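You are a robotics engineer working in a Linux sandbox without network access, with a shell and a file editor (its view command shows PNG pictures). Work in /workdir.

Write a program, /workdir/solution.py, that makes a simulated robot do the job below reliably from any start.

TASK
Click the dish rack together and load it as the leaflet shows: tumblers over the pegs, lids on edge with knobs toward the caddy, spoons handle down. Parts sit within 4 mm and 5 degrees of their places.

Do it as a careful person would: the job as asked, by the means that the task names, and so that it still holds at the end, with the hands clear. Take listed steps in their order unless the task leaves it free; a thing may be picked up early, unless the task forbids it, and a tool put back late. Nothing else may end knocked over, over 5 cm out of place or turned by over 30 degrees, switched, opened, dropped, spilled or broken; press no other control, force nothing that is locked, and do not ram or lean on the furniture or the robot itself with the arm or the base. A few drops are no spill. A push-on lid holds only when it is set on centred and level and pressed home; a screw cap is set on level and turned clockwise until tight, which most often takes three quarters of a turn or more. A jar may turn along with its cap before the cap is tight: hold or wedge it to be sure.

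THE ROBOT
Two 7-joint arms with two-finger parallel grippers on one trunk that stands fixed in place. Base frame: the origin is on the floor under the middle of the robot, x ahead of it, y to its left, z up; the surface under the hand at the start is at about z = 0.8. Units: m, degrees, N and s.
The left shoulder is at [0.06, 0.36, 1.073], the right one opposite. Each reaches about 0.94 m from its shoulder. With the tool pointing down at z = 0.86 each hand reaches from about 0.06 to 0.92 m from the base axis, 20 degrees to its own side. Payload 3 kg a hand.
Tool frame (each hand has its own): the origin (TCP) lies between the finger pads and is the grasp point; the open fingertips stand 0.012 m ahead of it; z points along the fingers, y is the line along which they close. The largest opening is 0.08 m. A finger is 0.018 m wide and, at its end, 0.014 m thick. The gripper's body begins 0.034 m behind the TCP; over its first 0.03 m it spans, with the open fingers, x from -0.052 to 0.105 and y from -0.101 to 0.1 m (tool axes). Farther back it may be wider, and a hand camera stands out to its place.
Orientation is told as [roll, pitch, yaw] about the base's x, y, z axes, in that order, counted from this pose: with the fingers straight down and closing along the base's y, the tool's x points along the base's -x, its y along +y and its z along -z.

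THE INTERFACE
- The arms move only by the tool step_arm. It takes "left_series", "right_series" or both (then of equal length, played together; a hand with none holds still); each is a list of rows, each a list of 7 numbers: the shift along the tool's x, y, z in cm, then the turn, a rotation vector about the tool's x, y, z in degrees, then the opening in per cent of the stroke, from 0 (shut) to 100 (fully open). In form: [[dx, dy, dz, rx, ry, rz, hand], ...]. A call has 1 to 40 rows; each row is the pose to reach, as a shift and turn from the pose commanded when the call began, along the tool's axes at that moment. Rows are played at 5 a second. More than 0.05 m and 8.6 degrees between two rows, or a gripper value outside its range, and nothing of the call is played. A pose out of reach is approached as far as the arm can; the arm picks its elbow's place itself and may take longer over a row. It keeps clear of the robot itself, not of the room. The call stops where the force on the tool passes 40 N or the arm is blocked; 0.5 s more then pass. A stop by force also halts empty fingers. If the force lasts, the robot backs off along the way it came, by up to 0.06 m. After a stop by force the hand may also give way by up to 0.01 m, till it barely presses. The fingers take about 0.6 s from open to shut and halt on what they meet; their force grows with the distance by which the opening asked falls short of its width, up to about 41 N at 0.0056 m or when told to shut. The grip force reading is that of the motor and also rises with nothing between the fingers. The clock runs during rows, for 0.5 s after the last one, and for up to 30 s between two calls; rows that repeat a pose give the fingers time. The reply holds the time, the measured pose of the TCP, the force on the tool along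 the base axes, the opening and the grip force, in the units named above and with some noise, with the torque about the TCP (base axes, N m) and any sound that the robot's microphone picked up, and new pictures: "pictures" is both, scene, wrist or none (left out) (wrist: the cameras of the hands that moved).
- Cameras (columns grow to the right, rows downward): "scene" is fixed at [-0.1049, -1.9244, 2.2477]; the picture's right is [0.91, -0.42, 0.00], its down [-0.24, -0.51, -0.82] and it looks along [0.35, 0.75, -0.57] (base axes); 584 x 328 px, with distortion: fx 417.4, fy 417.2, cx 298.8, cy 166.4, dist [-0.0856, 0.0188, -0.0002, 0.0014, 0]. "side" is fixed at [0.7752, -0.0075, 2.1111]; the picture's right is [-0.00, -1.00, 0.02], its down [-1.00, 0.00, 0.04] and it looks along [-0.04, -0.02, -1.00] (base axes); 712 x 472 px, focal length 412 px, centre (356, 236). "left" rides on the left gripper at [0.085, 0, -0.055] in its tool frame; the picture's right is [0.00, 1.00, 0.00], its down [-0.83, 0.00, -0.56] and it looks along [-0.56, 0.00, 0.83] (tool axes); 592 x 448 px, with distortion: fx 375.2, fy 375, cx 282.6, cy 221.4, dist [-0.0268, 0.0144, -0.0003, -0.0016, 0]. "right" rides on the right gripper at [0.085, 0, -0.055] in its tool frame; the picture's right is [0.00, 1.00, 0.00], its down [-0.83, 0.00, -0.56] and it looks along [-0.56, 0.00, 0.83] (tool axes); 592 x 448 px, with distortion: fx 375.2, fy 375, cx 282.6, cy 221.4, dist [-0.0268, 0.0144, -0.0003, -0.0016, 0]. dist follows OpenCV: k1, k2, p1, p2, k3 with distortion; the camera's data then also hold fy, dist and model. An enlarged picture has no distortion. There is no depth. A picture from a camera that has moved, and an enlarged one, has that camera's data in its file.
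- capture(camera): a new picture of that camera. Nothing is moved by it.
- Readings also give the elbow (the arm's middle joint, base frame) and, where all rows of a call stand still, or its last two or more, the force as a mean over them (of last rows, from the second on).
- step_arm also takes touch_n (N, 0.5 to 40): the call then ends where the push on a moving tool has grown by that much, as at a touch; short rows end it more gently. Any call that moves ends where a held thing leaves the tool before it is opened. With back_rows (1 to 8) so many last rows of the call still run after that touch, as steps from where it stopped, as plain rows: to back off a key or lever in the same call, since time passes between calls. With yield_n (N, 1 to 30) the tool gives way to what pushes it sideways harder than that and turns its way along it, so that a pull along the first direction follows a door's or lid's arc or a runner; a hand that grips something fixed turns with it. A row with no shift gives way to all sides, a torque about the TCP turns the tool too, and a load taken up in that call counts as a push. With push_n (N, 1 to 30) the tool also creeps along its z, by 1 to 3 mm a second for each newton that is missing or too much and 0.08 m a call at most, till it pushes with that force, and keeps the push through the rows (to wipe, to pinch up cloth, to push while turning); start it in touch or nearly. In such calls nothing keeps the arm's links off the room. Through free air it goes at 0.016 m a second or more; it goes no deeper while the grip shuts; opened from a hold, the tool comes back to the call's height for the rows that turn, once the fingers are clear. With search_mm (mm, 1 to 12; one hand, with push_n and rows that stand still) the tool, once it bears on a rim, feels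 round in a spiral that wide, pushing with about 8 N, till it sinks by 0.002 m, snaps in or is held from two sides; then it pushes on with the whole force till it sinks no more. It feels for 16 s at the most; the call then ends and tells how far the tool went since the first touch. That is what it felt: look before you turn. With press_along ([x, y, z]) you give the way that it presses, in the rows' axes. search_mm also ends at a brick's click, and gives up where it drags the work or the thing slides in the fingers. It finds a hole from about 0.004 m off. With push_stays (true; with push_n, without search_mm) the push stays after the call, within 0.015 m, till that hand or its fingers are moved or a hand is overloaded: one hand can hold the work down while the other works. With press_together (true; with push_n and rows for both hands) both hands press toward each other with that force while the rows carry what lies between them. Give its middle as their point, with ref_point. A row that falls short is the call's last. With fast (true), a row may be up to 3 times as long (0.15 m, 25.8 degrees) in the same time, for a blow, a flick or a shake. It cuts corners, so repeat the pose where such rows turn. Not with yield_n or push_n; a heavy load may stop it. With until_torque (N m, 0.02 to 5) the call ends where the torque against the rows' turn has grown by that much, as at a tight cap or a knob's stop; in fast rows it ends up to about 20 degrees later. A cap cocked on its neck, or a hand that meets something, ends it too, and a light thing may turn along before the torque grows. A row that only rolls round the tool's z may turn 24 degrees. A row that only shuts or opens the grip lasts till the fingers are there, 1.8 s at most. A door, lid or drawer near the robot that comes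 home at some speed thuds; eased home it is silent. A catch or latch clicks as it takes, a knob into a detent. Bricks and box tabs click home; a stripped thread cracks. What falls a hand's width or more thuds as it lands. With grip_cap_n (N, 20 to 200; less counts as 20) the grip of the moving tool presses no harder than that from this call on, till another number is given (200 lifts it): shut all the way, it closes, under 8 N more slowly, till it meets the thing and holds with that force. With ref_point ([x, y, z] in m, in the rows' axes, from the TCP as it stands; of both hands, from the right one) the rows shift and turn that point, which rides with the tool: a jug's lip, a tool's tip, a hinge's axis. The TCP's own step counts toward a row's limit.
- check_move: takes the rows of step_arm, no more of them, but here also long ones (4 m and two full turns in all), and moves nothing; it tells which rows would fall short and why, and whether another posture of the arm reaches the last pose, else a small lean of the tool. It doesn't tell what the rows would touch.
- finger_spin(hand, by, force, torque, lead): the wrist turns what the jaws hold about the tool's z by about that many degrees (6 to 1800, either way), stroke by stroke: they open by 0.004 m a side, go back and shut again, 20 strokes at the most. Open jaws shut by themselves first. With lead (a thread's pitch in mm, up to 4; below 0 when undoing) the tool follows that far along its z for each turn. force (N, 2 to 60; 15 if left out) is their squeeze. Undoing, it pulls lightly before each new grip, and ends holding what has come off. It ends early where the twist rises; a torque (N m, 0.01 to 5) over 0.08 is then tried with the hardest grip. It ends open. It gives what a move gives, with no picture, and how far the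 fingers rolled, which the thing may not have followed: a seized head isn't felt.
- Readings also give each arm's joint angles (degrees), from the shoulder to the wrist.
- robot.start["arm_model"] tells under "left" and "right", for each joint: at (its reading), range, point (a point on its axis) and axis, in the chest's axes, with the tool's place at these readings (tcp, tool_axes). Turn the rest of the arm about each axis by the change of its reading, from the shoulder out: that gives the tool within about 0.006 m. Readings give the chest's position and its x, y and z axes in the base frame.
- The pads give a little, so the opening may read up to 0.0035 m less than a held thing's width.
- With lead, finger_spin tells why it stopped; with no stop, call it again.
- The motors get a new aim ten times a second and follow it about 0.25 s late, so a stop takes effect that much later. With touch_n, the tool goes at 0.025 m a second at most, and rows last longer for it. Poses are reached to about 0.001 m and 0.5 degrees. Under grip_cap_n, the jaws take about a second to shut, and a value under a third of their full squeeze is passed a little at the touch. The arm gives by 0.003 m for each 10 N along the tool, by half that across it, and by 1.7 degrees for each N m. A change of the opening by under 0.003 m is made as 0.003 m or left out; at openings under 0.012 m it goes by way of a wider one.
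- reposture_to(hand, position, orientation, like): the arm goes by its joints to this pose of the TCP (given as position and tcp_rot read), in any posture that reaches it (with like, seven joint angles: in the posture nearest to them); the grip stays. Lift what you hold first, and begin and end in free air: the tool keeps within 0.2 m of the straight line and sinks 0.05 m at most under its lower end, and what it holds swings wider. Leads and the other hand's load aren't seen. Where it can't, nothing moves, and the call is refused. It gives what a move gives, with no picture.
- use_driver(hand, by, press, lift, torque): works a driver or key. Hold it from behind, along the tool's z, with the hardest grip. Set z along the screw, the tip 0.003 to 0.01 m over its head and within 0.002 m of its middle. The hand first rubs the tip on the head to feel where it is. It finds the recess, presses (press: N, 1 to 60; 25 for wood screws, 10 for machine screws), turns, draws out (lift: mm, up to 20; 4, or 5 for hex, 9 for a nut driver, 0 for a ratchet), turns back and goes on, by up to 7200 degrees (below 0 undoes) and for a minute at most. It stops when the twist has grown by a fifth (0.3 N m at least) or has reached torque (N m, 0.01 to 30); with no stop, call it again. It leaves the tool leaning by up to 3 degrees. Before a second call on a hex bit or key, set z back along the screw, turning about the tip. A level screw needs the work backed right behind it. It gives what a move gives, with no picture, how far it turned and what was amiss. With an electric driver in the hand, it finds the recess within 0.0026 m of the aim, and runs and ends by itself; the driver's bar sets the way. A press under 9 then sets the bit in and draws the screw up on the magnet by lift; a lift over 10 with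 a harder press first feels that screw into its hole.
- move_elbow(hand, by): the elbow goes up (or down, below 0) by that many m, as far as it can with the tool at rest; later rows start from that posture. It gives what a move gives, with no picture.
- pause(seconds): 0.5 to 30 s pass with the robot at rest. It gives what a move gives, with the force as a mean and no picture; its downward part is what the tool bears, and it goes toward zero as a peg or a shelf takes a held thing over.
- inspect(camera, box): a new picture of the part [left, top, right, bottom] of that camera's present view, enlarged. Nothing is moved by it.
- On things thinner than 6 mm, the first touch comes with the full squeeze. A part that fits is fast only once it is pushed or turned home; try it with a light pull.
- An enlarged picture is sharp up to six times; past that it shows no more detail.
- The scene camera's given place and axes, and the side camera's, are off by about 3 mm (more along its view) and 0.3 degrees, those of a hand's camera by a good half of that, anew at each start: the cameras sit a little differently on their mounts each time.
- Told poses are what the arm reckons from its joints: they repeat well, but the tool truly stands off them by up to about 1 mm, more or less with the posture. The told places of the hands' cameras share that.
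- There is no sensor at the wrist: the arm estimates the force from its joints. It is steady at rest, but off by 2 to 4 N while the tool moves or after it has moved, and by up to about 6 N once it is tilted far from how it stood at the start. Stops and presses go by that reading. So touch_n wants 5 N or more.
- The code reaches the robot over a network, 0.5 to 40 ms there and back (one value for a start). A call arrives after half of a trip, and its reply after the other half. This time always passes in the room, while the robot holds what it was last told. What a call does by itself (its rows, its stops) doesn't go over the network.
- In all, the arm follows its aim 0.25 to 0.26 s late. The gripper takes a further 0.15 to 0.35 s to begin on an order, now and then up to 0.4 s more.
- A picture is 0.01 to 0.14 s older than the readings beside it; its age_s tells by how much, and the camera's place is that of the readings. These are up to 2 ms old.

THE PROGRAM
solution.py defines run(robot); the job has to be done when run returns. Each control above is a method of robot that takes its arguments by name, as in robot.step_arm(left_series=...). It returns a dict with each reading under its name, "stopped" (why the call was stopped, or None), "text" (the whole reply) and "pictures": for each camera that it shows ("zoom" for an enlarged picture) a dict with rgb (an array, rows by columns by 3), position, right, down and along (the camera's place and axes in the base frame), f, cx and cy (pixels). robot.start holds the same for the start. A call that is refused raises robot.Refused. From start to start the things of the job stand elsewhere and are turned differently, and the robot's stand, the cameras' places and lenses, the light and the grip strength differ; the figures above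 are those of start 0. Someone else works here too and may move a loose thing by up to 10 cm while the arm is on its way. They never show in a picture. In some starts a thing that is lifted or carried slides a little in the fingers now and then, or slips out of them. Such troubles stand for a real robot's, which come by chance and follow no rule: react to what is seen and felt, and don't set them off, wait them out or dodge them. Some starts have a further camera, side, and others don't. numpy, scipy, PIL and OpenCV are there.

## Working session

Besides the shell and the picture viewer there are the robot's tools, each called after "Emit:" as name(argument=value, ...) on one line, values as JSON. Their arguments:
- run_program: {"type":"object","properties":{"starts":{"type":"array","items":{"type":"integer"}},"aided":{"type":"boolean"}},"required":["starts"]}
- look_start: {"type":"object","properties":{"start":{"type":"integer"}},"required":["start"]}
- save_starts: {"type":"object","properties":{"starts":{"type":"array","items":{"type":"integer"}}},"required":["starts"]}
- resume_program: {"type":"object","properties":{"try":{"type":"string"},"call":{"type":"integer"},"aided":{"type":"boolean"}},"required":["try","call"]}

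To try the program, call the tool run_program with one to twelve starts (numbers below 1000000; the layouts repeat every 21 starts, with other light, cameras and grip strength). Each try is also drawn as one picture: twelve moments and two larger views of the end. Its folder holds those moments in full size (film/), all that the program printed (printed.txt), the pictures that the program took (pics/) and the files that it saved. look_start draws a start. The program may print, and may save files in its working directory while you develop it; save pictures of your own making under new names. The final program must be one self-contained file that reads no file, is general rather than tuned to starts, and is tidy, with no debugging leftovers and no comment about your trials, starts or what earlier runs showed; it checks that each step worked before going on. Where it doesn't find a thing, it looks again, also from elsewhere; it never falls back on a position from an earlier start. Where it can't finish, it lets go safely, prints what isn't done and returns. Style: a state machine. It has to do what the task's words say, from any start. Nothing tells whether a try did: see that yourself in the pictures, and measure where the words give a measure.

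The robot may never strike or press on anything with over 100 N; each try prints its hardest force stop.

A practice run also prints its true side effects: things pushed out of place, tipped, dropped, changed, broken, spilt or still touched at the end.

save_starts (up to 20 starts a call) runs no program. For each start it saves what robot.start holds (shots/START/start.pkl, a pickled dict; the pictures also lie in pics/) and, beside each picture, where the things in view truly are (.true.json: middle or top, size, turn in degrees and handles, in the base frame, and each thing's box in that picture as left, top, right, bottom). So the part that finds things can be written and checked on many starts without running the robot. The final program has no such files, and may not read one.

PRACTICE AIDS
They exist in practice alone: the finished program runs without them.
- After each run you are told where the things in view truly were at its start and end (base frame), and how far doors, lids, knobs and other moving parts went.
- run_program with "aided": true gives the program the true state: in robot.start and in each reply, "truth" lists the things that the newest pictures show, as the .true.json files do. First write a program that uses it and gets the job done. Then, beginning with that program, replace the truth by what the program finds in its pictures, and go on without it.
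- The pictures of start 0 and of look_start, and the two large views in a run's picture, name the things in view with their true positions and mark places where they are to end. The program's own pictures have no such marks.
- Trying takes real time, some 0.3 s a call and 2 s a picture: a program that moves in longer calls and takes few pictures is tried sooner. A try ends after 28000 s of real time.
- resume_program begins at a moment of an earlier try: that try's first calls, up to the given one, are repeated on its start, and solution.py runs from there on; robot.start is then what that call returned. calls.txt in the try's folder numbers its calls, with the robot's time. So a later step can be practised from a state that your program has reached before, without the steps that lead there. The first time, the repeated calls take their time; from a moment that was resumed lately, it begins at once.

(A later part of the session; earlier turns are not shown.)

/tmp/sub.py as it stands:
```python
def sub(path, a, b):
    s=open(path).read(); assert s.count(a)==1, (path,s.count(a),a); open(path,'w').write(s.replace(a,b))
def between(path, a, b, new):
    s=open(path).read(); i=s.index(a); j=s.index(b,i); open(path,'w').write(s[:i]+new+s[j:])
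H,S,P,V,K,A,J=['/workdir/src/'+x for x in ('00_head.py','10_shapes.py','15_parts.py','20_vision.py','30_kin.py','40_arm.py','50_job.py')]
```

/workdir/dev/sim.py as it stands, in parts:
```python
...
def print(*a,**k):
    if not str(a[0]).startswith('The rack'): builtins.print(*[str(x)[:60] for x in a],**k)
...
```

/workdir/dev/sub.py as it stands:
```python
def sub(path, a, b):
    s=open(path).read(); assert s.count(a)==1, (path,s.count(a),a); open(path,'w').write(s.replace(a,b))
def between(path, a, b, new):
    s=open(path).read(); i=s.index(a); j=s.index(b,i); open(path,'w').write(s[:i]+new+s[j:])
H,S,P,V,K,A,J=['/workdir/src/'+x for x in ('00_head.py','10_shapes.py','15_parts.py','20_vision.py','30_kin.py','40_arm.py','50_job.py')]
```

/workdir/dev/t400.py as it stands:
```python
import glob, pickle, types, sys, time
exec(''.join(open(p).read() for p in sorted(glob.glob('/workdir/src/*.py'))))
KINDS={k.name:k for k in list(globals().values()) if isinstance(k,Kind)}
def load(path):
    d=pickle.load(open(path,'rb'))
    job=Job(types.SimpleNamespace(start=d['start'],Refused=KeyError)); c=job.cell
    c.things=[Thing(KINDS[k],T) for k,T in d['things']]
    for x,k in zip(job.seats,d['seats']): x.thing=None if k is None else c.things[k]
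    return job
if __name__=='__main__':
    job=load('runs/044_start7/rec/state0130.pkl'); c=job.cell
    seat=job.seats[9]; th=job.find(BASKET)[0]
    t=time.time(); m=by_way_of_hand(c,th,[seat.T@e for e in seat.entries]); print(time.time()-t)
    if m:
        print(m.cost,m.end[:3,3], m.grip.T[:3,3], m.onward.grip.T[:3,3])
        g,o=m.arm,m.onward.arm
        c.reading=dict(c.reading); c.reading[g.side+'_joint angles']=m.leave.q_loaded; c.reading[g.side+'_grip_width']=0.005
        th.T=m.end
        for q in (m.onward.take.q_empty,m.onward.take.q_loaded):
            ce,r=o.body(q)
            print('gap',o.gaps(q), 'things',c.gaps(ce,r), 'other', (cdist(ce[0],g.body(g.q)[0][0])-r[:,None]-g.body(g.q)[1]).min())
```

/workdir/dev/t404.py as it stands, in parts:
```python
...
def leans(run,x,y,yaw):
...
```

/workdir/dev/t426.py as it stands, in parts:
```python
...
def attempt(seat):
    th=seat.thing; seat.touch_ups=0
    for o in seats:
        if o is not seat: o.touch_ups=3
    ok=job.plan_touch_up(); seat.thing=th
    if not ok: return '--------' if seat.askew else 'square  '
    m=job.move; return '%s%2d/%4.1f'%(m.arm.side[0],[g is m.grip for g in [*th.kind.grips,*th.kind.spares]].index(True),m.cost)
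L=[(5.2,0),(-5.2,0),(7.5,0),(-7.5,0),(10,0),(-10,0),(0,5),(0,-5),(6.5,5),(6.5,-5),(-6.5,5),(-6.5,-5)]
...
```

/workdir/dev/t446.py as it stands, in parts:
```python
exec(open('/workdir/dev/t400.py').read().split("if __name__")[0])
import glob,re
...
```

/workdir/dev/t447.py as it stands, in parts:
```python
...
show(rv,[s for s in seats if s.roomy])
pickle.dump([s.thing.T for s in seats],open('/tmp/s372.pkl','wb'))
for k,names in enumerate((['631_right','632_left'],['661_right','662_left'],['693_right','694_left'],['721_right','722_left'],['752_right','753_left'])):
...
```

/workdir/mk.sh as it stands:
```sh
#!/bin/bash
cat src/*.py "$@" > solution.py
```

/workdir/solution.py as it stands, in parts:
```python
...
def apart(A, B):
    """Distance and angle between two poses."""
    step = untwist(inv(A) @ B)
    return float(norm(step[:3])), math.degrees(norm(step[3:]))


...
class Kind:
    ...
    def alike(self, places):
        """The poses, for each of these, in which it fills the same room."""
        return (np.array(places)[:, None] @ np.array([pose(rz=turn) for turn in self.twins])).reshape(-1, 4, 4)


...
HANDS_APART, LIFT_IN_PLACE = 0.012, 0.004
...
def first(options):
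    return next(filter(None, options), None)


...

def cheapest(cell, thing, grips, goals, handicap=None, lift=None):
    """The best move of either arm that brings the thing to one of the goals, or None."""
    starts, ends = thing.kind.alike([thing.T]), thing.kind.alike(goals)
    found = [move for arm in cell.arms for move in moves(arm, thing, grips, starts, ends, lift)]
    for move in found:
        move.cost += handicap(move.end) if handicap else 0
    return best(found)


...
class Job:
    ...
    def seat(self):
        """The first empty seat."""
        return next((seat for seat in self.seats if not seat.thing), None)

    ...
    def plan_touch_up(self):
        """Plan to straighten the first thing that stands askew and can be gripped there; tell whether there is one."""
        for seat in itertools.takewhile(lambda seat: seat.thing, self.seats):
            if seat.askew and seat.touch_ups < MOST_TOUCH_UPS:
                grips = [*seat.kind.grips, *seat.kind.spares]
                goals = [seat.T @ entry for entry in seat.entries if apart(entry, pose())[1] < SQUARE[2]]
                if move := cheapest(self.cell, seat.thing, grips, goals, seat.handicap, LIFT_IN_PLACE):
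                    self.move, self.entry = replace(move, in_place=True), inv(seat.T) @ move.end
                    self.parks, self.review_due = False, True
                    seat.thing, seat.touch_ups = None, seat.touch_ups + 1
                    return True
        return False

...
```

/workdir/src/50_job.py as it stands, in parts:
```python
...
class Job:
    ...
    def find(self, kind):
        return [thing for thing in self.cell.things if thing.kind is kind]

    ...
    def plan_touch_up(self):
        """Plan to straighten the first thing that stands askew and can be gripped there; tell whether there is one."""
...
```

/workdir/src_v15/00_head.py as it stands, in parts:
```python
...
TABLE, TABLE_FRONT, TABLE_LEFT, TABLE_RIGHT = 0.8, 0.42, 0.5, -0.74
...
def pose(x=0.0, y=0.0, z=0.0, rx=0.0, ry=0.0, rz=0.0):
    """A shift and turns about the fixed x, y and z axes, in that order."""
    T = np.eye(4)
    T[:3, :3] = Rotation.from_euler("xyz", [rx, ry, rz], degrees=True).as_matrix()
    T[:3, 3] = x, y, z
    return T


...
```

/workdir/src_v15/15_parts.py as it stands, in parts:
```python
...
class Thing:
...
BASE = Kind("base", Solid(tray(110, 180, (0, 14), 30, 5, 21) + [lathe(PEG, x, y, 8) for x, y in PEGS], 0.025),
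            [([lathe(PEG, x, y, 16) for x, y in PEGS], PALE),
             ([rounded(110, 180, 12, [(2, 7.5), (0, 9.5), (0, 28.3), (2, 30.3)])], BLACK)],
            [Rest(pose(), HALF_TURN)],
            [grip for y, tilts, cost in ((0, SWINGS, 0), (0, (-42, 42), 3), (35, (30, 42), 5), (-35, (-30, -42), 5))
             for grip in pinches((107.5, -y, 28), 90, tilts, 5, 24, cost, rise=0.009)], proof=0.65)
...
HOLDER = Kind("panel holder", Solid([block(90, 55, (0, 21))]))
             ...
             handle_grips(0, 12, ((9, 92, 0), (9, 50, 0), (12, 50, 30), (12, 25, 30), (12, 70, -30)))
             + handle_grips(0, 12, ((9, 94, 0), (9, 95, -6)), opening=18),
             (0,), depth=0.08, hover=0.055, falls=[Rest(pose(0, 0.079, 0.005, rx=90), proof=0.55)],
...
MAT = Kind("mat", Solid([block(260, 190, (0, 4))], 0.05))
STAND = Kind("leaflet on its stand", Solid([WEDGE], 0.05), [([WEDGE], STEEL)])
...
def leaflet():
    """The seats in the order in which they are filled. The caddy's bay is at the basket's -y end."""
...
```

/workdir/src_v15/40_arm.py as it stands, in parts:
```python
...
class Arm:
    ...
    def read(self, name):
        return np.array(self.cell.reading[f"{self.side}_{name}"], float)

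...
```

View /workdir/v/c.png

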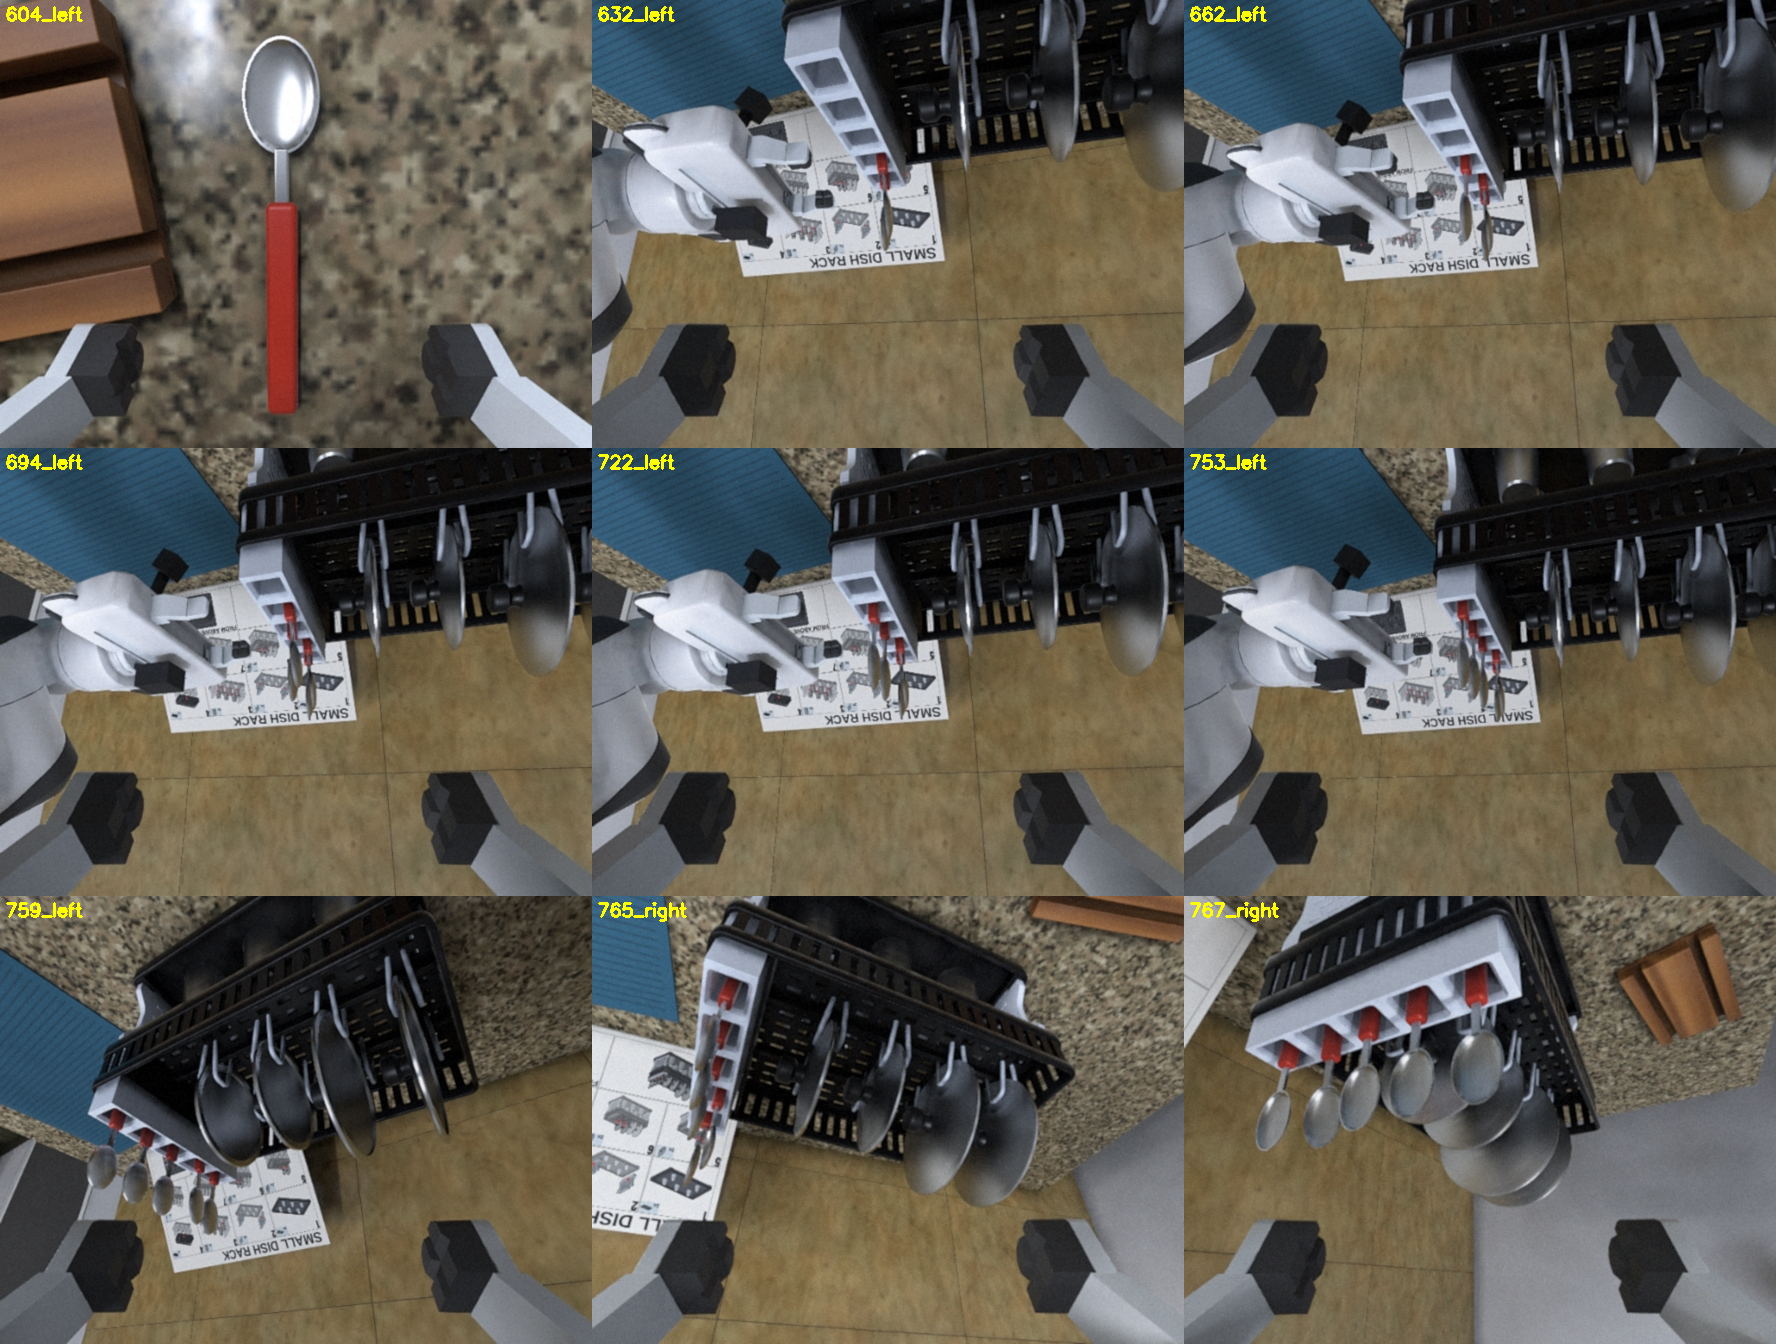

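```bash
cd /workdir && cat src/40_arm.py | sed -n 1,260p
```

```text
# ---------------------------------------------------------------- planning and moving

class Cell:
    """The robot, its latest readings, what is known to stand on the table, and tool poses where a grasp has failed."""

    def __init__(self, robot):
        self.robot = robot
        self.reading = robot.start
        self.things, self.snags = [], []
        self.rng = np.random.default_rng(0)
        self.arms = [Arm(self, side) for side in ("left", "right")]

    def call(self, control, **arguments):
        """Use a control of the robot and keep track of the load."""
        self.reading = getattr(self.robot, control)(**arguments)
        for arm in self.arms:
            if arm.load:
                arm.load.T = arm.T @ arm.held
                if arm.width < arm.grip.width / 2 - 0.001 or "left the tool" in (self.reading.get("stopped") or ""):
                    name, arm.load = arm.load.kind.name, None
                    raise Trouble(f"the {name} has left the hand")
        return self.reading

    @contextlib.contextmanager
    def supposing(self, things):
        """Plan and move for a while as if these were the things on the table."""
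        known, self.things = self.things, things
        try:
            yield
        finally:
            self.things = known

    def go_home(self):
        for arm in sorted(self.arms, key=lambda arm: arm.T[2, 3]):
            arm.travel(arm.home)

    def gaps(self, centres, radii, skip=(), floor=True):
        """The smallest gap to the room and its things, for each set of balls."""
        gap = np.minimum(LEFT_WALL - centres[..., 1], BACK_WALL - centres[..., 0])
        if floor:
            gap = np.minimum(gap, centres[..., 2] - TABLE)
        within, points = np.max(radii) + 0.04, centres.reshape(-1, 3)
        low, high = points.min(0, initial=9) - within, points.max(0, initial=-9) + within
        for thing in self.things:
            corners = carry(thing.T, thing.kind.solid.corners)
            if thing not in skip and (corners.max(0) > low).all() and (corners.min(0) < high).all():
                gap = np.minimum(gap, thing.kind.solid.distance(carry(inv(thing.T), centres), within))
        return np.minimum((gap - radii).min(-1), 0.04)

    def touching(self, thing, within=0.004):
        return [other for other in self.things if thing.touches(other, within)]

    def room(self, thing, places):
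        """How far the thing would stay from all else and from the table's edge, standing at each place."""
        skin = carry(places, thing.kind.solid.skin)
        edge = np.minimum(skin[..., 0] - TABLE_FRONT, TABLE_LEFT - skin[..., 1]).min(-1)
        return np.minimum(self.gaps(skin, 0.0, [thing], floor=False), edge)


@dataclass
class Visit:
    """How the hand comes to a thing or leaves it.

    It holds the grip or scoop that is used, the heave, the straight way of the empty hand from there to its hover,
    and the hover postures without and with load.
    """
    grip: Grip
    heave: np.ndarray
    way: np.ndarray
    q_empty: np.ndarray
    q_loaded: np.ndarray


class Arm:
    def __init__(self, cell, side):
        start = cell.robot.start
        chest = pose(*start["chest position"])
        chest[:3, :3] = np.array(start["chest axes"]).T
        self.cell, self.side = cell, side
        self.chain = Chain(start["arm_model"][side], chest)
        self.home = np.array([-24 if side == "left" else -40, -45, 0, 135, 0, 80, 0], float)
        self.opening = 0.08
        self.load = self.held = self.grip = None
        self.mount, self.table_tone = np.eye(4), np.zeros(3, np.float32)

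    def read(self, name):
        return np.array(self.cell.reading[f"{self.side}_{name}"], float)

    @property
    def T(self):
        return pose(*self.read("position"), *self.read("tcp_rot")) @ pose(ry=180)

    @property
    def q(self):
        return self.read("joint angles")

    @property
    def width(self):
        return float(self.read("grip_width"))

    @property
    def other(self):
        return next(arm for arm in self.cell.arms if arm is not self)

    def body(self, q):
        """Balls that fill the arm in these postures."""
        hand, links = hand_balls(self.chain.forward(q)[0], self.width), self.chain.link_balls(q)
        return np.concatenate([hand[0], links[0]], 1), np.r_[hand[1], links[1]]

    def gaps(self, q):
        """How far the arm and its load stay from everything, the other arm included, in each posture."""
        centres, radii = self.body(q)
        if self.load:
            skin = carry(self.chain.forward(q)[0] @ self.held, self.load.kind.solid.skin)
            centres, radii = np.concatenate([centres, skin], 1), np.r_[radii, np.zeros(skin.shape[1])]
        theirs, sizes = (part[..., 2 * len(FINGER)::2, :] if part.ndim == 3 else part[2 * len(FINGER)::2]
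                         for part in self.other.body(self.other.q))
        between = cdist(centres.reshape(-1, 3), theirs[0]) - sizes
        between = (between.min(1).reshape(len(centres), -1) - radii).min(1) - 0.02
        return np.minimum(self.cell.gaps(centres, radii, skip=[self.load]), between)

    # -- choosing grips

    def visits(self, thing, grips, places, lift=None):
        """Costs and visits for every grip at every place of the thing, which may rub on what it touches there."""
        cell, solid, lift = self.cell, thing.kind.solid, lift or thing.kind.lift
        touching = cell.touching(Thing(thing.kind, places[0]))
        costs, found = np.full((len(grips), len(places)), np.inf), np.full((len(grips), len(places)), None)
        owners, catches = zip(*((g, catch) for g, grip in enumerate(grips) for catch in (grip, *grip.scoops)))
        c, p = np.indices((len(catches), len(places))).reshape(2, -1)
        contact = places[p] @ np.array([catch.T for catch in catches])[c]
        opening = np.array([catch.opening for catch in catches])[c]
        heave = np.einsum("nij,nj->ni", places[p, :3, :3], np.array([catch.heave for catch in catches])[c])
        wrist = contact[:, :3, 3] - 0.21 * contact[:, :3, 2]
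        live = np.flatnonzero((norm(wrist - self.chain.shoulder, axis=1) < 0.82) & (contact[:, 2, 2] < 0.1)
                              & (heave[:, 2] >= 0.4 * norm(heave, axis=1)))

        def hand_gap(way):
            gap = np.full(len(live), np.inf)
            for share in (0, 0.15, 0.35, 0.65, 1):
                k = np.flatnonzero(gap > 0.001)
                centres, radii = hand_balls(shifted(contact[live[k]], share * way[k]), opening[live[k]])
                own = solid.distance(carry(inv(places[p[live[k]]]), centres), 0.06) - radii
                gap[k] = np.minimum(gap[k], np.where(own.min(1) > 0, cell.gaps(centres, radii, [thing]), -1))
            return gap

        ways = thing.kind.hover * np.stack([np.tile((0, 0, 1), (len(live), 1)), -contact[live, :3, 2]])
        gaps = np.stack([hand_gap(way) for way in ways])
        pick = (gaps[1] > gaps[0] + 0.001).astype(int), np.arange(len(live))
        clear = gaps[pick] > 0.001
        if not clear.any():
            return costs, found
        way, gap = ways[pick][clear], gaps[pick][clear]
        c, p, contact, heave = (array[live[clear]] for array in (c, p, contact, heave))
        squares = [grips[owners[n]] for n in c]
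        q, cost = self.chain.postures(contact)
        links = cell.gaps(*self.chain.link_balls(q.reshape(-1, 7)), [thing]).reshape(cost.shape)
        cost = cost + np.where(links > 0.005, np.exp(-links / 0.015), np.inf)
        q, cost, ends = q[np.arange(len(q)), cost.argmin(1)], cost.min(1), []
        for offset in (way, heave + (0, 0, lift)):
            end = q
            for share in (0.5, 1):
                end, extra = self.chain.solve(shifted(contact, share * offset), end)
                cost = cost + 0.15 * extra
            ends.append(end)
        for share in (0.2, 0.6, 1):
            hand = raised(shifted(contact, heave), share * lift)
            gap = np.minimum(gap, cell.gaps(*hand_balls(hand, [grip.width for grip in squares]), [thing]))
            skin = carry(hand @ inv([grip.T for grip in squares]), solid.skin)
            cost[cell.gaps(skin, 0.0, [thing, *touching], floor=False) < 0.001] = np.inf
        cost += np.where(gap > 0.001, 3 * np.exp(-gap / 0.005), np.inf) + [catches[n].cost / 2 for n in c]
        for snag in cell.snags:
            alike = (contact[:, :3, 1] @ snag[:3, 1]) ** 8
            cost += 3 * alike * np.exp(-norm(contact[:, :3, 3] - snag[:3, 3], axis=1) / 0.02)
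        for k in np.argsort(-cost):
            costs[owners[c[k]], p[k]] = cost[k]
            found[owners[c[k]], p[k]] = Visit(catches[c[k]], heave[k], way[k], ends[0][k], ends[1][k])
        return costs, found

    def holds(self, thing, grip, contacts):
        """Costs and visits for the grip on a thing that is held in free air, with the tool at each of these poses."""
        ways = -thing.kind.hover * contacts[:, :3, 2]
        q, cost = self.chain.postures(contacts)
        q, cost = q[np.arange(len(q)), cost.argmin(1)], cost.min(1)
        back, extra = self.chain.solve(shifted(contacts, ways), q, steps=10)
        gap = np.minimum(*(self.cell.gaps(*self.body(posture), [thing]) for posture in (q, back)))
        return (np.where(gap > 0.025, cost + 0.3 * extra, np.inf),
                [Visit(grip, np.zeros(3), *visit) for visit in zip(ways, back, q)])

    def fits(self, T):
        """Whether the hand has room at a nearby pose, and reaches it."""
        room = self.cell.gaps(*hand_balls(T[None], self.width), [self.load])[0]
        return room > -0.002 and np.isfinite(self.chain.solve(T[None], self.q[None], steps=10)[1][0])

    # -- moving

    def passable(self, a, b, margin):
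        """Whether the joints can go straight from one posture to another; a coarse test comes first.

        The arm strays from a long way more than from a short one, so the margin grows with it.
        """
        margin = min(margin + 0.0002 * np.abs(b - a).max(), 0.036)
        for count in (5, int(np.abs(b - a).max() / 2.5) + 4):
            q = np.linspace(a, b, count)
            tcp = self.chain.forward(q)[0][:, :3, 3]
            straight = np.linspace(tcp[0], tcp[-1], count)
            if norm(tcp - straight, axis=1).max() > 0.16 or tcp[:, 2].min() < straight[:, 2].min() - 0.04:
                return False
            gaps, away = self.gaps(q), norm(np.stack([q - a, q - b]), axis=2)
            if (gaps < np.minimum(margin, (gaps[[0, -1], None] - 0.002 + 0.0005 * away).min(0))).any():
                return False
        return True

    def waypoints(self, goal):
        """Free postures for a way to the goal: shifted and turned by shares at several heights, and some at random."""
        shares = [(k / 4, k / 4) for k in range(5)] + [(0.5, 0), (1, 0), (1, 0.33), (1, 0.67), (0, 1)]
        shift, turn, height = np.array([(*pair, z) for z in np.arange(0, 0.27, 0.044) for pair in shares]).T[..., None]
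        q = self.q + turn * (goal - self.q)
        T = self.chain.forward(q)[0]
        up = np.einsum("nij,nj->ni", T[:, :3, :3], unit((1 - turn) * T[0, 2, :3] + turn * T[4, 2, :3]))
        T[:, :3, :3] = Rotation.from_rotvec(np.cross(up, (0, 0, 1))).as_matrix() @ T[:, :3, :3]
        pivots = carry(T, [carry(self.held, self.load.kind.solid.middle) if self.load else np.zeros(3)])[:, 0]
        T = shifted(T, (1 - shift) * pivots[0] + shift * pivots[4] + height * (0, 0, 1) - pivots)
        q = self.chain.solve(T, q, steps=12)[0]
        rng = self.cell.rng
        scattered = rng.normal(rng.dirichlet(np.ones(3), 40) @ np.array([q[40], q[44], self.home]), 12)
        q = np.clip([*np.delete(q, (0, 4), 0), *scattered], self.chain.low + 4, self.chain.high - 4)
        return q[self.gaps(q) > 0.012]

    def route(self, goal, barred):
        """Postures to pass on the way to the goal, by a lazy search; a load is kept low and over the table."""
        if not barred and not self.load and self.passable(self.q, goal, 0.018):
            return [goal]
        nodes = np.array([self.q, goal, *self.waypoints(goal)])
        tcp = self.chain.forward(nodes)[0][:, :3, 3]
        risk = ((tcp[:, 2] - TABLE + 3 * np.maximum(0.5 - tcp[:, 0], 0)) / 0.12) ** 2 * bool(self.load)
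        for margin in (0.012 if self.load else 0.018, 0.002):
            length = (cdist(nodes, nodes) + 20) * (1 + risk + risk[:, None])
            for a, b in barred:
                length[np.ix_(norm(nodes - a, axis=1) < 3, norm(nodes - b, axis=1) < 3)] = 0
            checked = set()
            for _ in range(600):
                before = dijkstra(length, indices=0, return_predecessors=True)[1]
                path = [1]
                while path[0] > 0:
                    path.insert(0, before[path[0]])
                if path[0] < 0:
                    break
                legs = [leg for leg in zip(path, path[1:]) if leg not in checked]
                blocked = next((leg for leg in legs if not self.passable(*nodes[list(leg)], margin)), None)
                if blocked is None:
                    return list(nodes[path[1:]])
                checked.update(legs[:legs.index(blocked)])
                length[blocked] = 0
        raise Trouble(f"the {self.side} arm finds no free way")

    def travel(self, goal):
        """Go to a posture through free air; if the robot refuses one way after another, the tool is led by rows."""
```

```bash
cd /workdir && cat > dev/t448.py <<'E'
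exec(open('/workdir/dev/t400.py').read().split("if __name__")[0])
job=load(sorted(glob.glob('runs/042_start15/rec/state*'))[0]); c=job.cell
keep=[t for t in c.things if t.kind in (MAT,STAND,HOLDER)]
if not job.find(STAND): keep.append(Thing(STAND, job.find(MAT)[0].T @ pose(0.29, 0.34)))
Ts=pickle.load(open('/tmp/s372.pkl','rb'))
for s,T in zip(job.seats,Ts): s.thing=Thing(s.kind,T)
c.things=keep+job.rack; s=job.seats[16]; th=s.thing
def attempt():
    s.touch_ups=0; ok=job.plan_touch_up(); s.thing=th
    if not ok: return '--------' if s.askew else 'square  '
    m=job.move; return '%s%2d/%4.1f'%(m.arm.side[0],[g is m.grip for g in [*th.kind.grips,*th.kind.spares]].index(True),m.cost)
print(attempt())
for ry in (-3,-1.3,0,1.5,3):
    out=[]
    for rz in (-12,-8,-5,0,5,8,12):
        th.T=s.T@pose(0,0,0,rx=5.2,ry=ry)@pose(rz=rz); out.append(attempt())
    print(ry,*out)
for dz in (0,-0.0006,-0.0012,-0.002):
    th.T=s.T@pose(0,0,dz,rx=5.2); print(dz,attempt())
E
python3 dev/t448.py
```

```text
r 0/ 5.7
-3 r11/ 7.6 r11/ 7.5 r11/ 7.6 r11/ 7.7 r10/ 8.6 -------- --------
-1.3 -------- r11/ 8.1 r11/ 7.6 r10/ 7.7 r10/ 8.5 -------- --------
0 -------- -------- r 0/ 5.6 r 0/ 5.5 r10/ 8.5 -------- --------
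1.5 -------- -------- r10/ 8.2 r 0/ 5.3 r10/ 8.5 -------- --------
3 -------- -------- r10/ 8.2 r10/ 7.5 r11/ 7.7 r11/ 8.3 --------
0 r 0/ 5.5
-0.0006 r 0/ 5.5
-0.0012 r 0/ 5.5
-0.002 r11/ 7.7
```

```bash
cd /workdir && grep -n "def apart" -A6 src/00_head.py; cat > dev/t449.py <<'E'
exec(open('/workdir/dev/t400.py').read().split("if __name__")[0])
job=load(sorted(glob.glob('runs/042_start15/rec/state*'))[0]); c=job.cell
keep=[t for t in c.things if t.kind in (MAT,STAND,HOLDER)]
if not job.find(STAND): keep.append(Thing(STAND, job.find(MAT)[0].T @ pose(0.29, 0.34)))
for base in ((0.76,-0.139,-4),(0.78,-0.1,0)):
    job.seats=leaflet(); job.seats[0].thing=Thing(BASE,pose(base[0],base[1],TABLE,rz=base[2]))
    for s in job.seats[1:]: s.thing=Thing(s.kind,s.T)
    c.things=keep+job.rack
    def attempt(s):
        th=s.thing; s.touch_ups=0; ok=job.plan_touch_up(); s.thing=th
        if not ok: return '--------' if s.askew else 'square  '
        m=job.move; return '%s%2d/%4.1f'%(m.arm.side[0],[g is m.grip for g in [*th.kind.grips,*th.kind.spares]].index(True),m.cost)
    print(base,'(6,0) (-6,0) (0,5) (0,-5) (7,6) (7,-6) (-7,6) (-7,-6) | the same turned 90')
    for s in job.seats[15:]:
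        out=[]
        for l in s.leans[1:]: s.thing.T=s.T@l; out.append(attempt(s))
        s.thing.T=s.T; print(s.name,*out)
E
python3 dev/t449.py
```

```text
70:def apart(A, B):
71-    """Distance and angle between two poses."""
72-    step = untwist(inv(A) @ B)
73-    return float(norm(step[:3])), math.degrees(norm(step[3:]))
74-
75-
76-def unit(v):
(0.76, -0.139, -4) (6,0) (-6,0) (0,5) (0,-5) (7,6) (7,-6) (-7,6) (-7,-6) | the same turned 90
spoon 1 r 0/ 5.4 r11/ 7.3 r11/ 7.9 r11/ 7.8 -------- r 0/ 6.1 r11/ 8.1 r11/ 8.5 -------- -------- -------- -------- -------- -------- -------- -------- --------
spoon 2 r 0/ 4.8 r11/ 6.6 r11/ 7.3 r11/ 7.4 -------- -------- r11/ 7.5 r11/ 7.5 -------- -------- -------- -------- -------- -------- -------- -------- --------
spoon 3 r 0/ 4.6 r11/ 6.4 r11/ 7.2 r11/ 7.2 -------- -------- r11/ 7.3 r11/ 7.3 -------- -------- -------- -------- -------- -------- -------- -------- --------
spoon 4 r 0/ 4.5 r11/ 6.3 r11/ 7.1 r11/ 7.1 -------- -------- r11/ 7.2 r11/ 7.2 -------- -------- -------- -------- -------- -------- -------- -------- --------
spoon 5 r 0/ 4.5 r11/ 6.3 r11/ 6.6 r11/ 7.1 r 0/ 4.9 -------- r13/ 7.2 r11/ 7.2 -------- -------- -------- -------- -------- -------- -------- -------- --------
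(0.78, -0.1, 0) (6,0) (-6,0) (0,5) (0,-5) (7,6) (7,-6) (-7,6) (-7,-6) | the same turned 90
spoon 1 -------- -------- -------- -------- -------- -------- -------- -------- -------- -------- -------- -------- -------- -------- -------- -------- --------
spoon 2 r 0/ 5.4 r11/ 7.3 r11/ 7.9 r11/ 8.2 -------- -------- r11/ 8.0 r11/ 8.4 -------- -------- -------- -------- -------- -------- -------- -------- --------
spoon 3 r 0/ 4.7 r11/ 6.6 r11/ 7.3 r11/ 7.4 -------- -------- r11/ 7.4 r11/ 7.5 -------- -------- -------- -------- -------- -------- -------- -------- --------
spoon 4 r 0/ 4.6 r11/ 6.4 r11/ 7.2 r11/ 7.2 -------- -------- r11/ 7.3 r11/ 7.3 -------- -------- -------- -------- -------- -------- -------- -------- --------
spoon 5 r 0/ 4.5 r11/ 6.3 r11/ 6.6 r11/ 7.1 r 0/ 4.9 -------- r11/ 7.2 r11/ 7.2 -------- -------- -------- -------- -------- -------- -------- -------- --------
```

```bash
cd /workdir && cp src/15_parts.py /tmp/P.bak; for g in "(9, 95, 6)" "(9, 95, 12)" "(6, 95, 6)"; do cp /tmp/P.bak src/15_parts.py; sed -i "s/((9, 94, 0), (9, 95, -6)), opening=18/((9, 94, 0), (9, 95, -6), $g), opening=18/" src/15_parts.py; echo $g; python3 dev/t449.py | cut -c1-82 | head -6; done; cp /tmp/P.bak src/15_parts.py; grep -n "FINGER" src/*.py | head -20
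```

```text
(9, 95, 6)
(0.76, -0.139, -4) (6,0) (-6,0) (0,5) (0,-5) (7,6) (7,-6) (-7,6) (-7,-6) | the sam
spoon 1 r 0/ 5.4 r11/ 7.3 r11/ 7.9 r11/ 7.8 -------- r 0/ 6.1 r11/ 8.1 r11/ 8.5 --
spoon 2 r 0/ 4.8 r11/ 6.6 r11/ 7.3 r11/ 7.4 -------- -------- r11/ 7.5 r11/ 7.5 --
spoon 3 r 0/ 4.6 r11/ 6.4 r11/ 7.2 r11/ 7.2 -------- -------- r11/ 7.3 r11/ 7.3 --
spoon 4 r 0/ 4.5 r11/ 6.3 r11/ 7.1 r11/ 7.1 -------- -------- r11/ 7.2 r11/ 7.2 --
spoon 5 r 0/ 4.5 r11/ 6.3 r11/ 6.6 r11/ 7.1 r 0/ 4.9 -------- r14/ 7.2 r11/ 7.2 --
(9, 95, 12)
(0.76, -0.139, -4) (6,0) (-6,0) (0,5) (0,-5) (7,6) (7,-6) (-7,6) (-7,-6) | the sam
spoon 1 r 0/ 5.4 r11/ 7.3 r11/ 7.9 r11/ 7.8 -------- r 0/ 6.1 r11/ 8.1 r11/ 8.5 --
spoon 2 r 0/ 4.8 r11/ 6.6 r11/ 7.3 r11/ 7.4 -------- -------- r11/ 7.5 r11/ 7.5 --
spoon 3 r 0/ 4.6 r11/ 6.4 r11/ 7.2 r11/ 7.2 -------- -------- r11/ 7.3 r11/ 7.3 --
spoon 4 r 0/ 4.5 r11/ 6.3 r11/ 7.1 r11/ 7.1 -------- -------- r11/ 7.2 r11/ 7.2 --
spoon 5 r 0/ 4.5 r11/ 6.3 r11/ 6.6 r11/ 7.1 r 0/ 4.9 -------- r14/ 7.2 r11/ 7.2 --
(6, 95, 6)
(0.76, -0.139, -4) (6,0) (-6,0) (0,5) (0,-5) (7,6) (7,-6) (-7,6) (-7,-6) | the sam
spoon 1 r 0/ 5.4 r11/ 7.3 r11/ 7.9 r11/ 7.8 -------- r 0/ 6.1 r11/ 8.1 r11/ 8.5 --
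spoon 2 r 0/ 4.8 r11/ 6.6 r11/ 7.3 r11/ 7.4 -------- -------- r11/ 7.5 r11/ 7.5 --
spoon 3 r 0/ 4.6 r11/ 6.4 r11/ 7.2 r11/ 7.2 -------- -------- r11/ 7.3 r11/ 7.3 --
spoon 4 r 0/ 4.5 r11/ 6.3 r11/ 7.1 r11/ 7.1 -------- -------- r11/ 7.2 r11/ 7.2 --
spoon 5 r 0/ 4.5 r11/ 6.3 r11/ 6.6 r11/ 7.1 r 0/ 4.9 -------- r14/ 7.2 r11/ 7.2 --
src/00_head.py:25:FINGERTIP = 0.012
src/15_parts.py:148:        square, corners = T @ pose(z=bite / 1000 - FINGERTIP), carry(inv(T), np.vstack(pieces))
src/15_parts.py:153:            catch = T @ pose(y=low * width / 2) @ turn @ pose(0, -low * gape / 2, bite / 1000 - FINGERTIP)
src/30_kin.py:9:FINGER = np.vstack([balls(5, (-4, 4), (5, 9), (7, -1, -9)), balls(10, (0,), (12,), (-18,)),
src/30_kin.py:17:HAND = np.vstack([FINGER, FINGER * (1, -1, 1, 1), PALM])
src/30_kin.py:18:SPREAD = np.outer(np.repeat([0.5, -0.5, 0], [len(FINGER), len(FINGER), len(PALM)]), (0, 1, 0))
src/40_arm.py:118:        theirs, sizes = (part[..., 2 * len(FINGER)::2, :] if part.ndim == 3 else part[2 * len(FINGER)::2]
src/40_arm.py:323:        fingers = 2 * len(FINGER)
src/50_job.py:144:               cell.gaps(skin, 0.0, [thing])) > 0.03 and at_hover[2 * len(FINGER):].min() > 0.025:
```

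```bash
cd /workdir && cat > /tmp/e4.py <<'E'
exec(open('/workdir/dev/sub.py').read())
sub(J,'''def cheapest(cell, thing, grips, goals, handicap=None, lift=None):
    """The best move of either arm that brings the thing to one of the goals, or None."""
    starts, ends = thing.kind.alike([thing.T]), thing.kind.alike(goals)
''','''def cheapest(cell, thing, grips, goals, handicap=None, lift=None, start=None):
    """The best move of either arm that brings the thing to one of the goals, or None."""
    starts, ends = thing.kind.alike([thing.T if start is None else start]), thing.kind.alike(goals)
''')
sub(J,'''        """Plan to straighten the first thing that stands askew and can be gripped there; tell whether there is one."""
''','''        """Plan to straighten the first thing that stands askew and can be gripped there; tell whether there is one.

        If its measured pose leaves the hand no room, it is taken to stand in the nearest of its seat's leans.
        """
''')
sub(J,'''                if move := cheapest(self.cell, seat.thing, grips, goals, seat.handicap, LIFT_IN_PLACE):
''','''                likely = min(seat.kind.alike([seat.T @ lean for lean in seat.leans]),
                             key=lambda T: np.dot(apart(T, seat.thing.T), (300, 1)))
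                if move := first(cheapest(self.cell, seat.thing, grips, goals, seat.handicap, LIFT_IN_PLACE, start)
                                 for start in (seat.thing.T, likely)):
''')
E
python3 /tmp/e4.py; python3 dev/t448.py; cat dev/lean.py; head -5 runs/064_start345/printed.txt; tail -12 runs/064_start345/solution.py
```

```text
r 0/ 5.7
-3 r11/ 7.6 r11/ 7.5 r11/ 7.6 r11/ 7.7 r10/ 8.6 -------- --------
-1.3 r 0/ 5.5 r11/ 8.1 r11/ 7.6 r10/ 7.7 r10/ 8.5 r 0/ 5.5 r 0/ 5.5
0 r 0/ 5.5 r 0/ 5.5 r 0/ 5.6 r 0/ 5.5 r10/ 8.5 r 0/ 5.5 r 0/ 5.5
1.5 r 0/ 5.5 r 0/ 5.5 r10/ 8.2 r 0/ 5.3 r10/ 8.5 r 0/ 5.5 r 0/ 5.5
3 -------- -------- r10/ 8.2 r10/ 7.5 r11/ 7.7 r11/ 8.3 r 0/ 5.5
0 r 0/ 5.5
-0.0006 r 0/ 5.5
-0.0012 r 0/ 5.5
-0.002 r11/ 7.7

# ---- practice only: set lids and spoons in badly at first, so that they have to be straightened
_goal = Job.goal.fget
def goal_(s):
    T = _goal(s); seat = s.seat
    if not hasattr(s, 'rng2'): s.rng2 = np.random.default_rng(int(abs(s.start0['left_position'][0] * 1e4 + s.start0['right_position'][1] * 1e7))); s.bad = {}
    if seat.roomy and not s.move.in_place:
        if seat.name not in s.bad: s.bad[seat.name] = (s.rng2.random() < SHARE, s.rng2.choice([-1, 1], 2), s.rng2.random() < 0.4)
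        bad, sign, both = s.bad[seat.name]
        if bad and seat.kind is SPOON: return T @ pose(rx=3.5 * sign[0], ry=3.5 * sign[1] * both)
        if bad: return raised(shifted(T, -0.0045 * T[:3, 2]), 0.004)
    return T
SHARE = 0.8
DevJob.goal = property(goal_)
_review = DevJob.review
def review_(s):
    try: return _review(s)
    finally:
        seats = [x for x in s.seats if x.roomy and (x.thing or x is s.seat and s.move)]
        s.note('REVIEW', *['%s%.1f/%.1f/%.1f' % (x.name[0] + x.name[-1] + (' ' if x.thing else '*'), *np.multiply(x.miss(x.thing or s.move.thing), (1000, 1, 1))) for x in seats],
               '| true', *[str(t[4]) for t in TRACK['last'].values() if t[0][:3] in ('sma', 'red', 'lar')])
review_.__name__ = 'review'; DevJob.review = review_
SKIP = lambda job: ()
_check = DevJob.check
def check_(s):
    seat, m = s.seat, s.move
    try: return _check(s)
    finally:
        if m.in_place or seat.askew: s.note(s.head, 'IN PLACE' if m.in_place else 'askew', R1(np.multiply(seat.miss(m.thing), (1, .001, .001))))
check_.__name__ = 'check'; DevJob.check = check_
survey 1 missing []
#292 lid 1 r1/3 askew [7.7 9.9 9.9]
#317 lid 1 l4/3 [780.7 30.4 1036.4] [782.3 55.5 1038.9]
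#317 lid 1 l4/3 IN PLACE [2.4 1.3 1.3]
#365 lid 3 r1/5 askew [2.9 6.6 6.6]
        seats = [x for x in s.seats if x.roomy and (x.thing or x is s.seat and s.move)]
        s.note('REVIEW', *['%s%.1f/%.1f/%.1f' % (x.name[0] + x.name[-1] + (' ' if x.thing else '*'), *np.multiply(x.miss(x.thing or s.move.thing), (1000, 1, 1))) for x in seats],
               '| true', *[str(t[4]) for t in TRACK['last'].values() if t[0][:3] in ('sma', 'red', 'lar')])
review_.__name__ = 'review'; DevJob.review = review_
SKIP = lambda job: ()
_check = DevJob.check
def check_(s):
    seat, m = s.seat, s.move
    try: return _check(s)
    finally:
        if m.in_place or seat.askew: s.note(s.head, 'IN PLACE' if m.in_place else 'askew', R1(np.multiply(seat.miss(m.thing), (1, .001, .001))))
check_.__name__ = 'check'; DevJob.check = check_
```

```bash
cd /workdir && awk 'length>120' src/*.py; ./mk.sh; python3 -c "import ast;ast.parse(open('solution.py').read())"; cp -r src src_v16; cp solution.py sol_v16.py; python3 dev/t426.py $(ls runs/064_start345/rec/state* | tail -1) | cut -c1-140
```

```text
lid 1 l 4/ 2.7 l 4/ 2.7 l 4/ 2.6 l 4/ 2.7 0.3s
lid 2 l 4/ 2.8 l 4/ 2.8 l 4/ 2.7 r 4/ 2.8 0.2s
lid 3 l 5/ 5.4 r 5/ 6.5 l 5/ 4.9 -------- 0.2s
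lid 4 -------- -------- -------- -------- 0.2s
spoon 1 r 0/ 5.5 r 0/ 6.1 r11/ 8.0 r11/ 7.7 r11/ 8.1 r11/ 8.1 r11/ 8.1 r11/ 8.2 r10/ 8.5 r11/ 8.3 r11/ 8.1 r11/ 8.5 r 0/ 5.9 0.1s
spoon 2 r 0/ 4.6 r 0/ 5.1 r11/ 7.2 r11/ 6.8 r11/ 7.2 r11/ 7.1 r11/ 7.4 r11/ 7.5 r10/ 7.8 r10/ 7.9 r11/ 7.3 r11/ 7.3 r 0/ 5.0 0.1s
spoon 3 r 0/ 4.4 r 0/ 4.9 r11/ 6.9 r11/ 6.6 r10/ 7.0 r11/ 6.9 r11/ 7.2 r11/ 7.2 r10/ 7.6 r10/ 7.6 r11/ 7.0 r11/ 7.0 r 0/ 4.7 0.1s
spoon 4 r 0/ 4.3 r 0/ 4.8 r11/ 6.9 r11/ 6.5 r10/ 6.9 r11/ 6.8 r11/ 7.1 r11/ 7.1 r10/ 7.5 r10/ 7.5 r11/ 7.0 r11/ 7.0 r 0/ 4.6 0.1s
spoon 5 r 0/ 4.3 r 0/ 4.8 r11/ 6.8 r11/ 6.5 r10/ 6.9 r11/ 6.8 r11/ 6.6 r11/ 7.1 r11/ 6.7 r10/ 7.5 r11/ 7.0 r11/ 6.9 r 0/ 4.6 0.1s
neighbours -5 0 -------- -------- -------- -------- -------- -------- -------- -------- -------- -------- -------- --------
neighbours -5 5 -------- -------- -------- -------- -------- -------- -------- -------- -------- -------- -------- --------
neighbours 5 5 -------- -------- -------- -------- -------- -------- -------- -------- -------- -------- -------- --------
```

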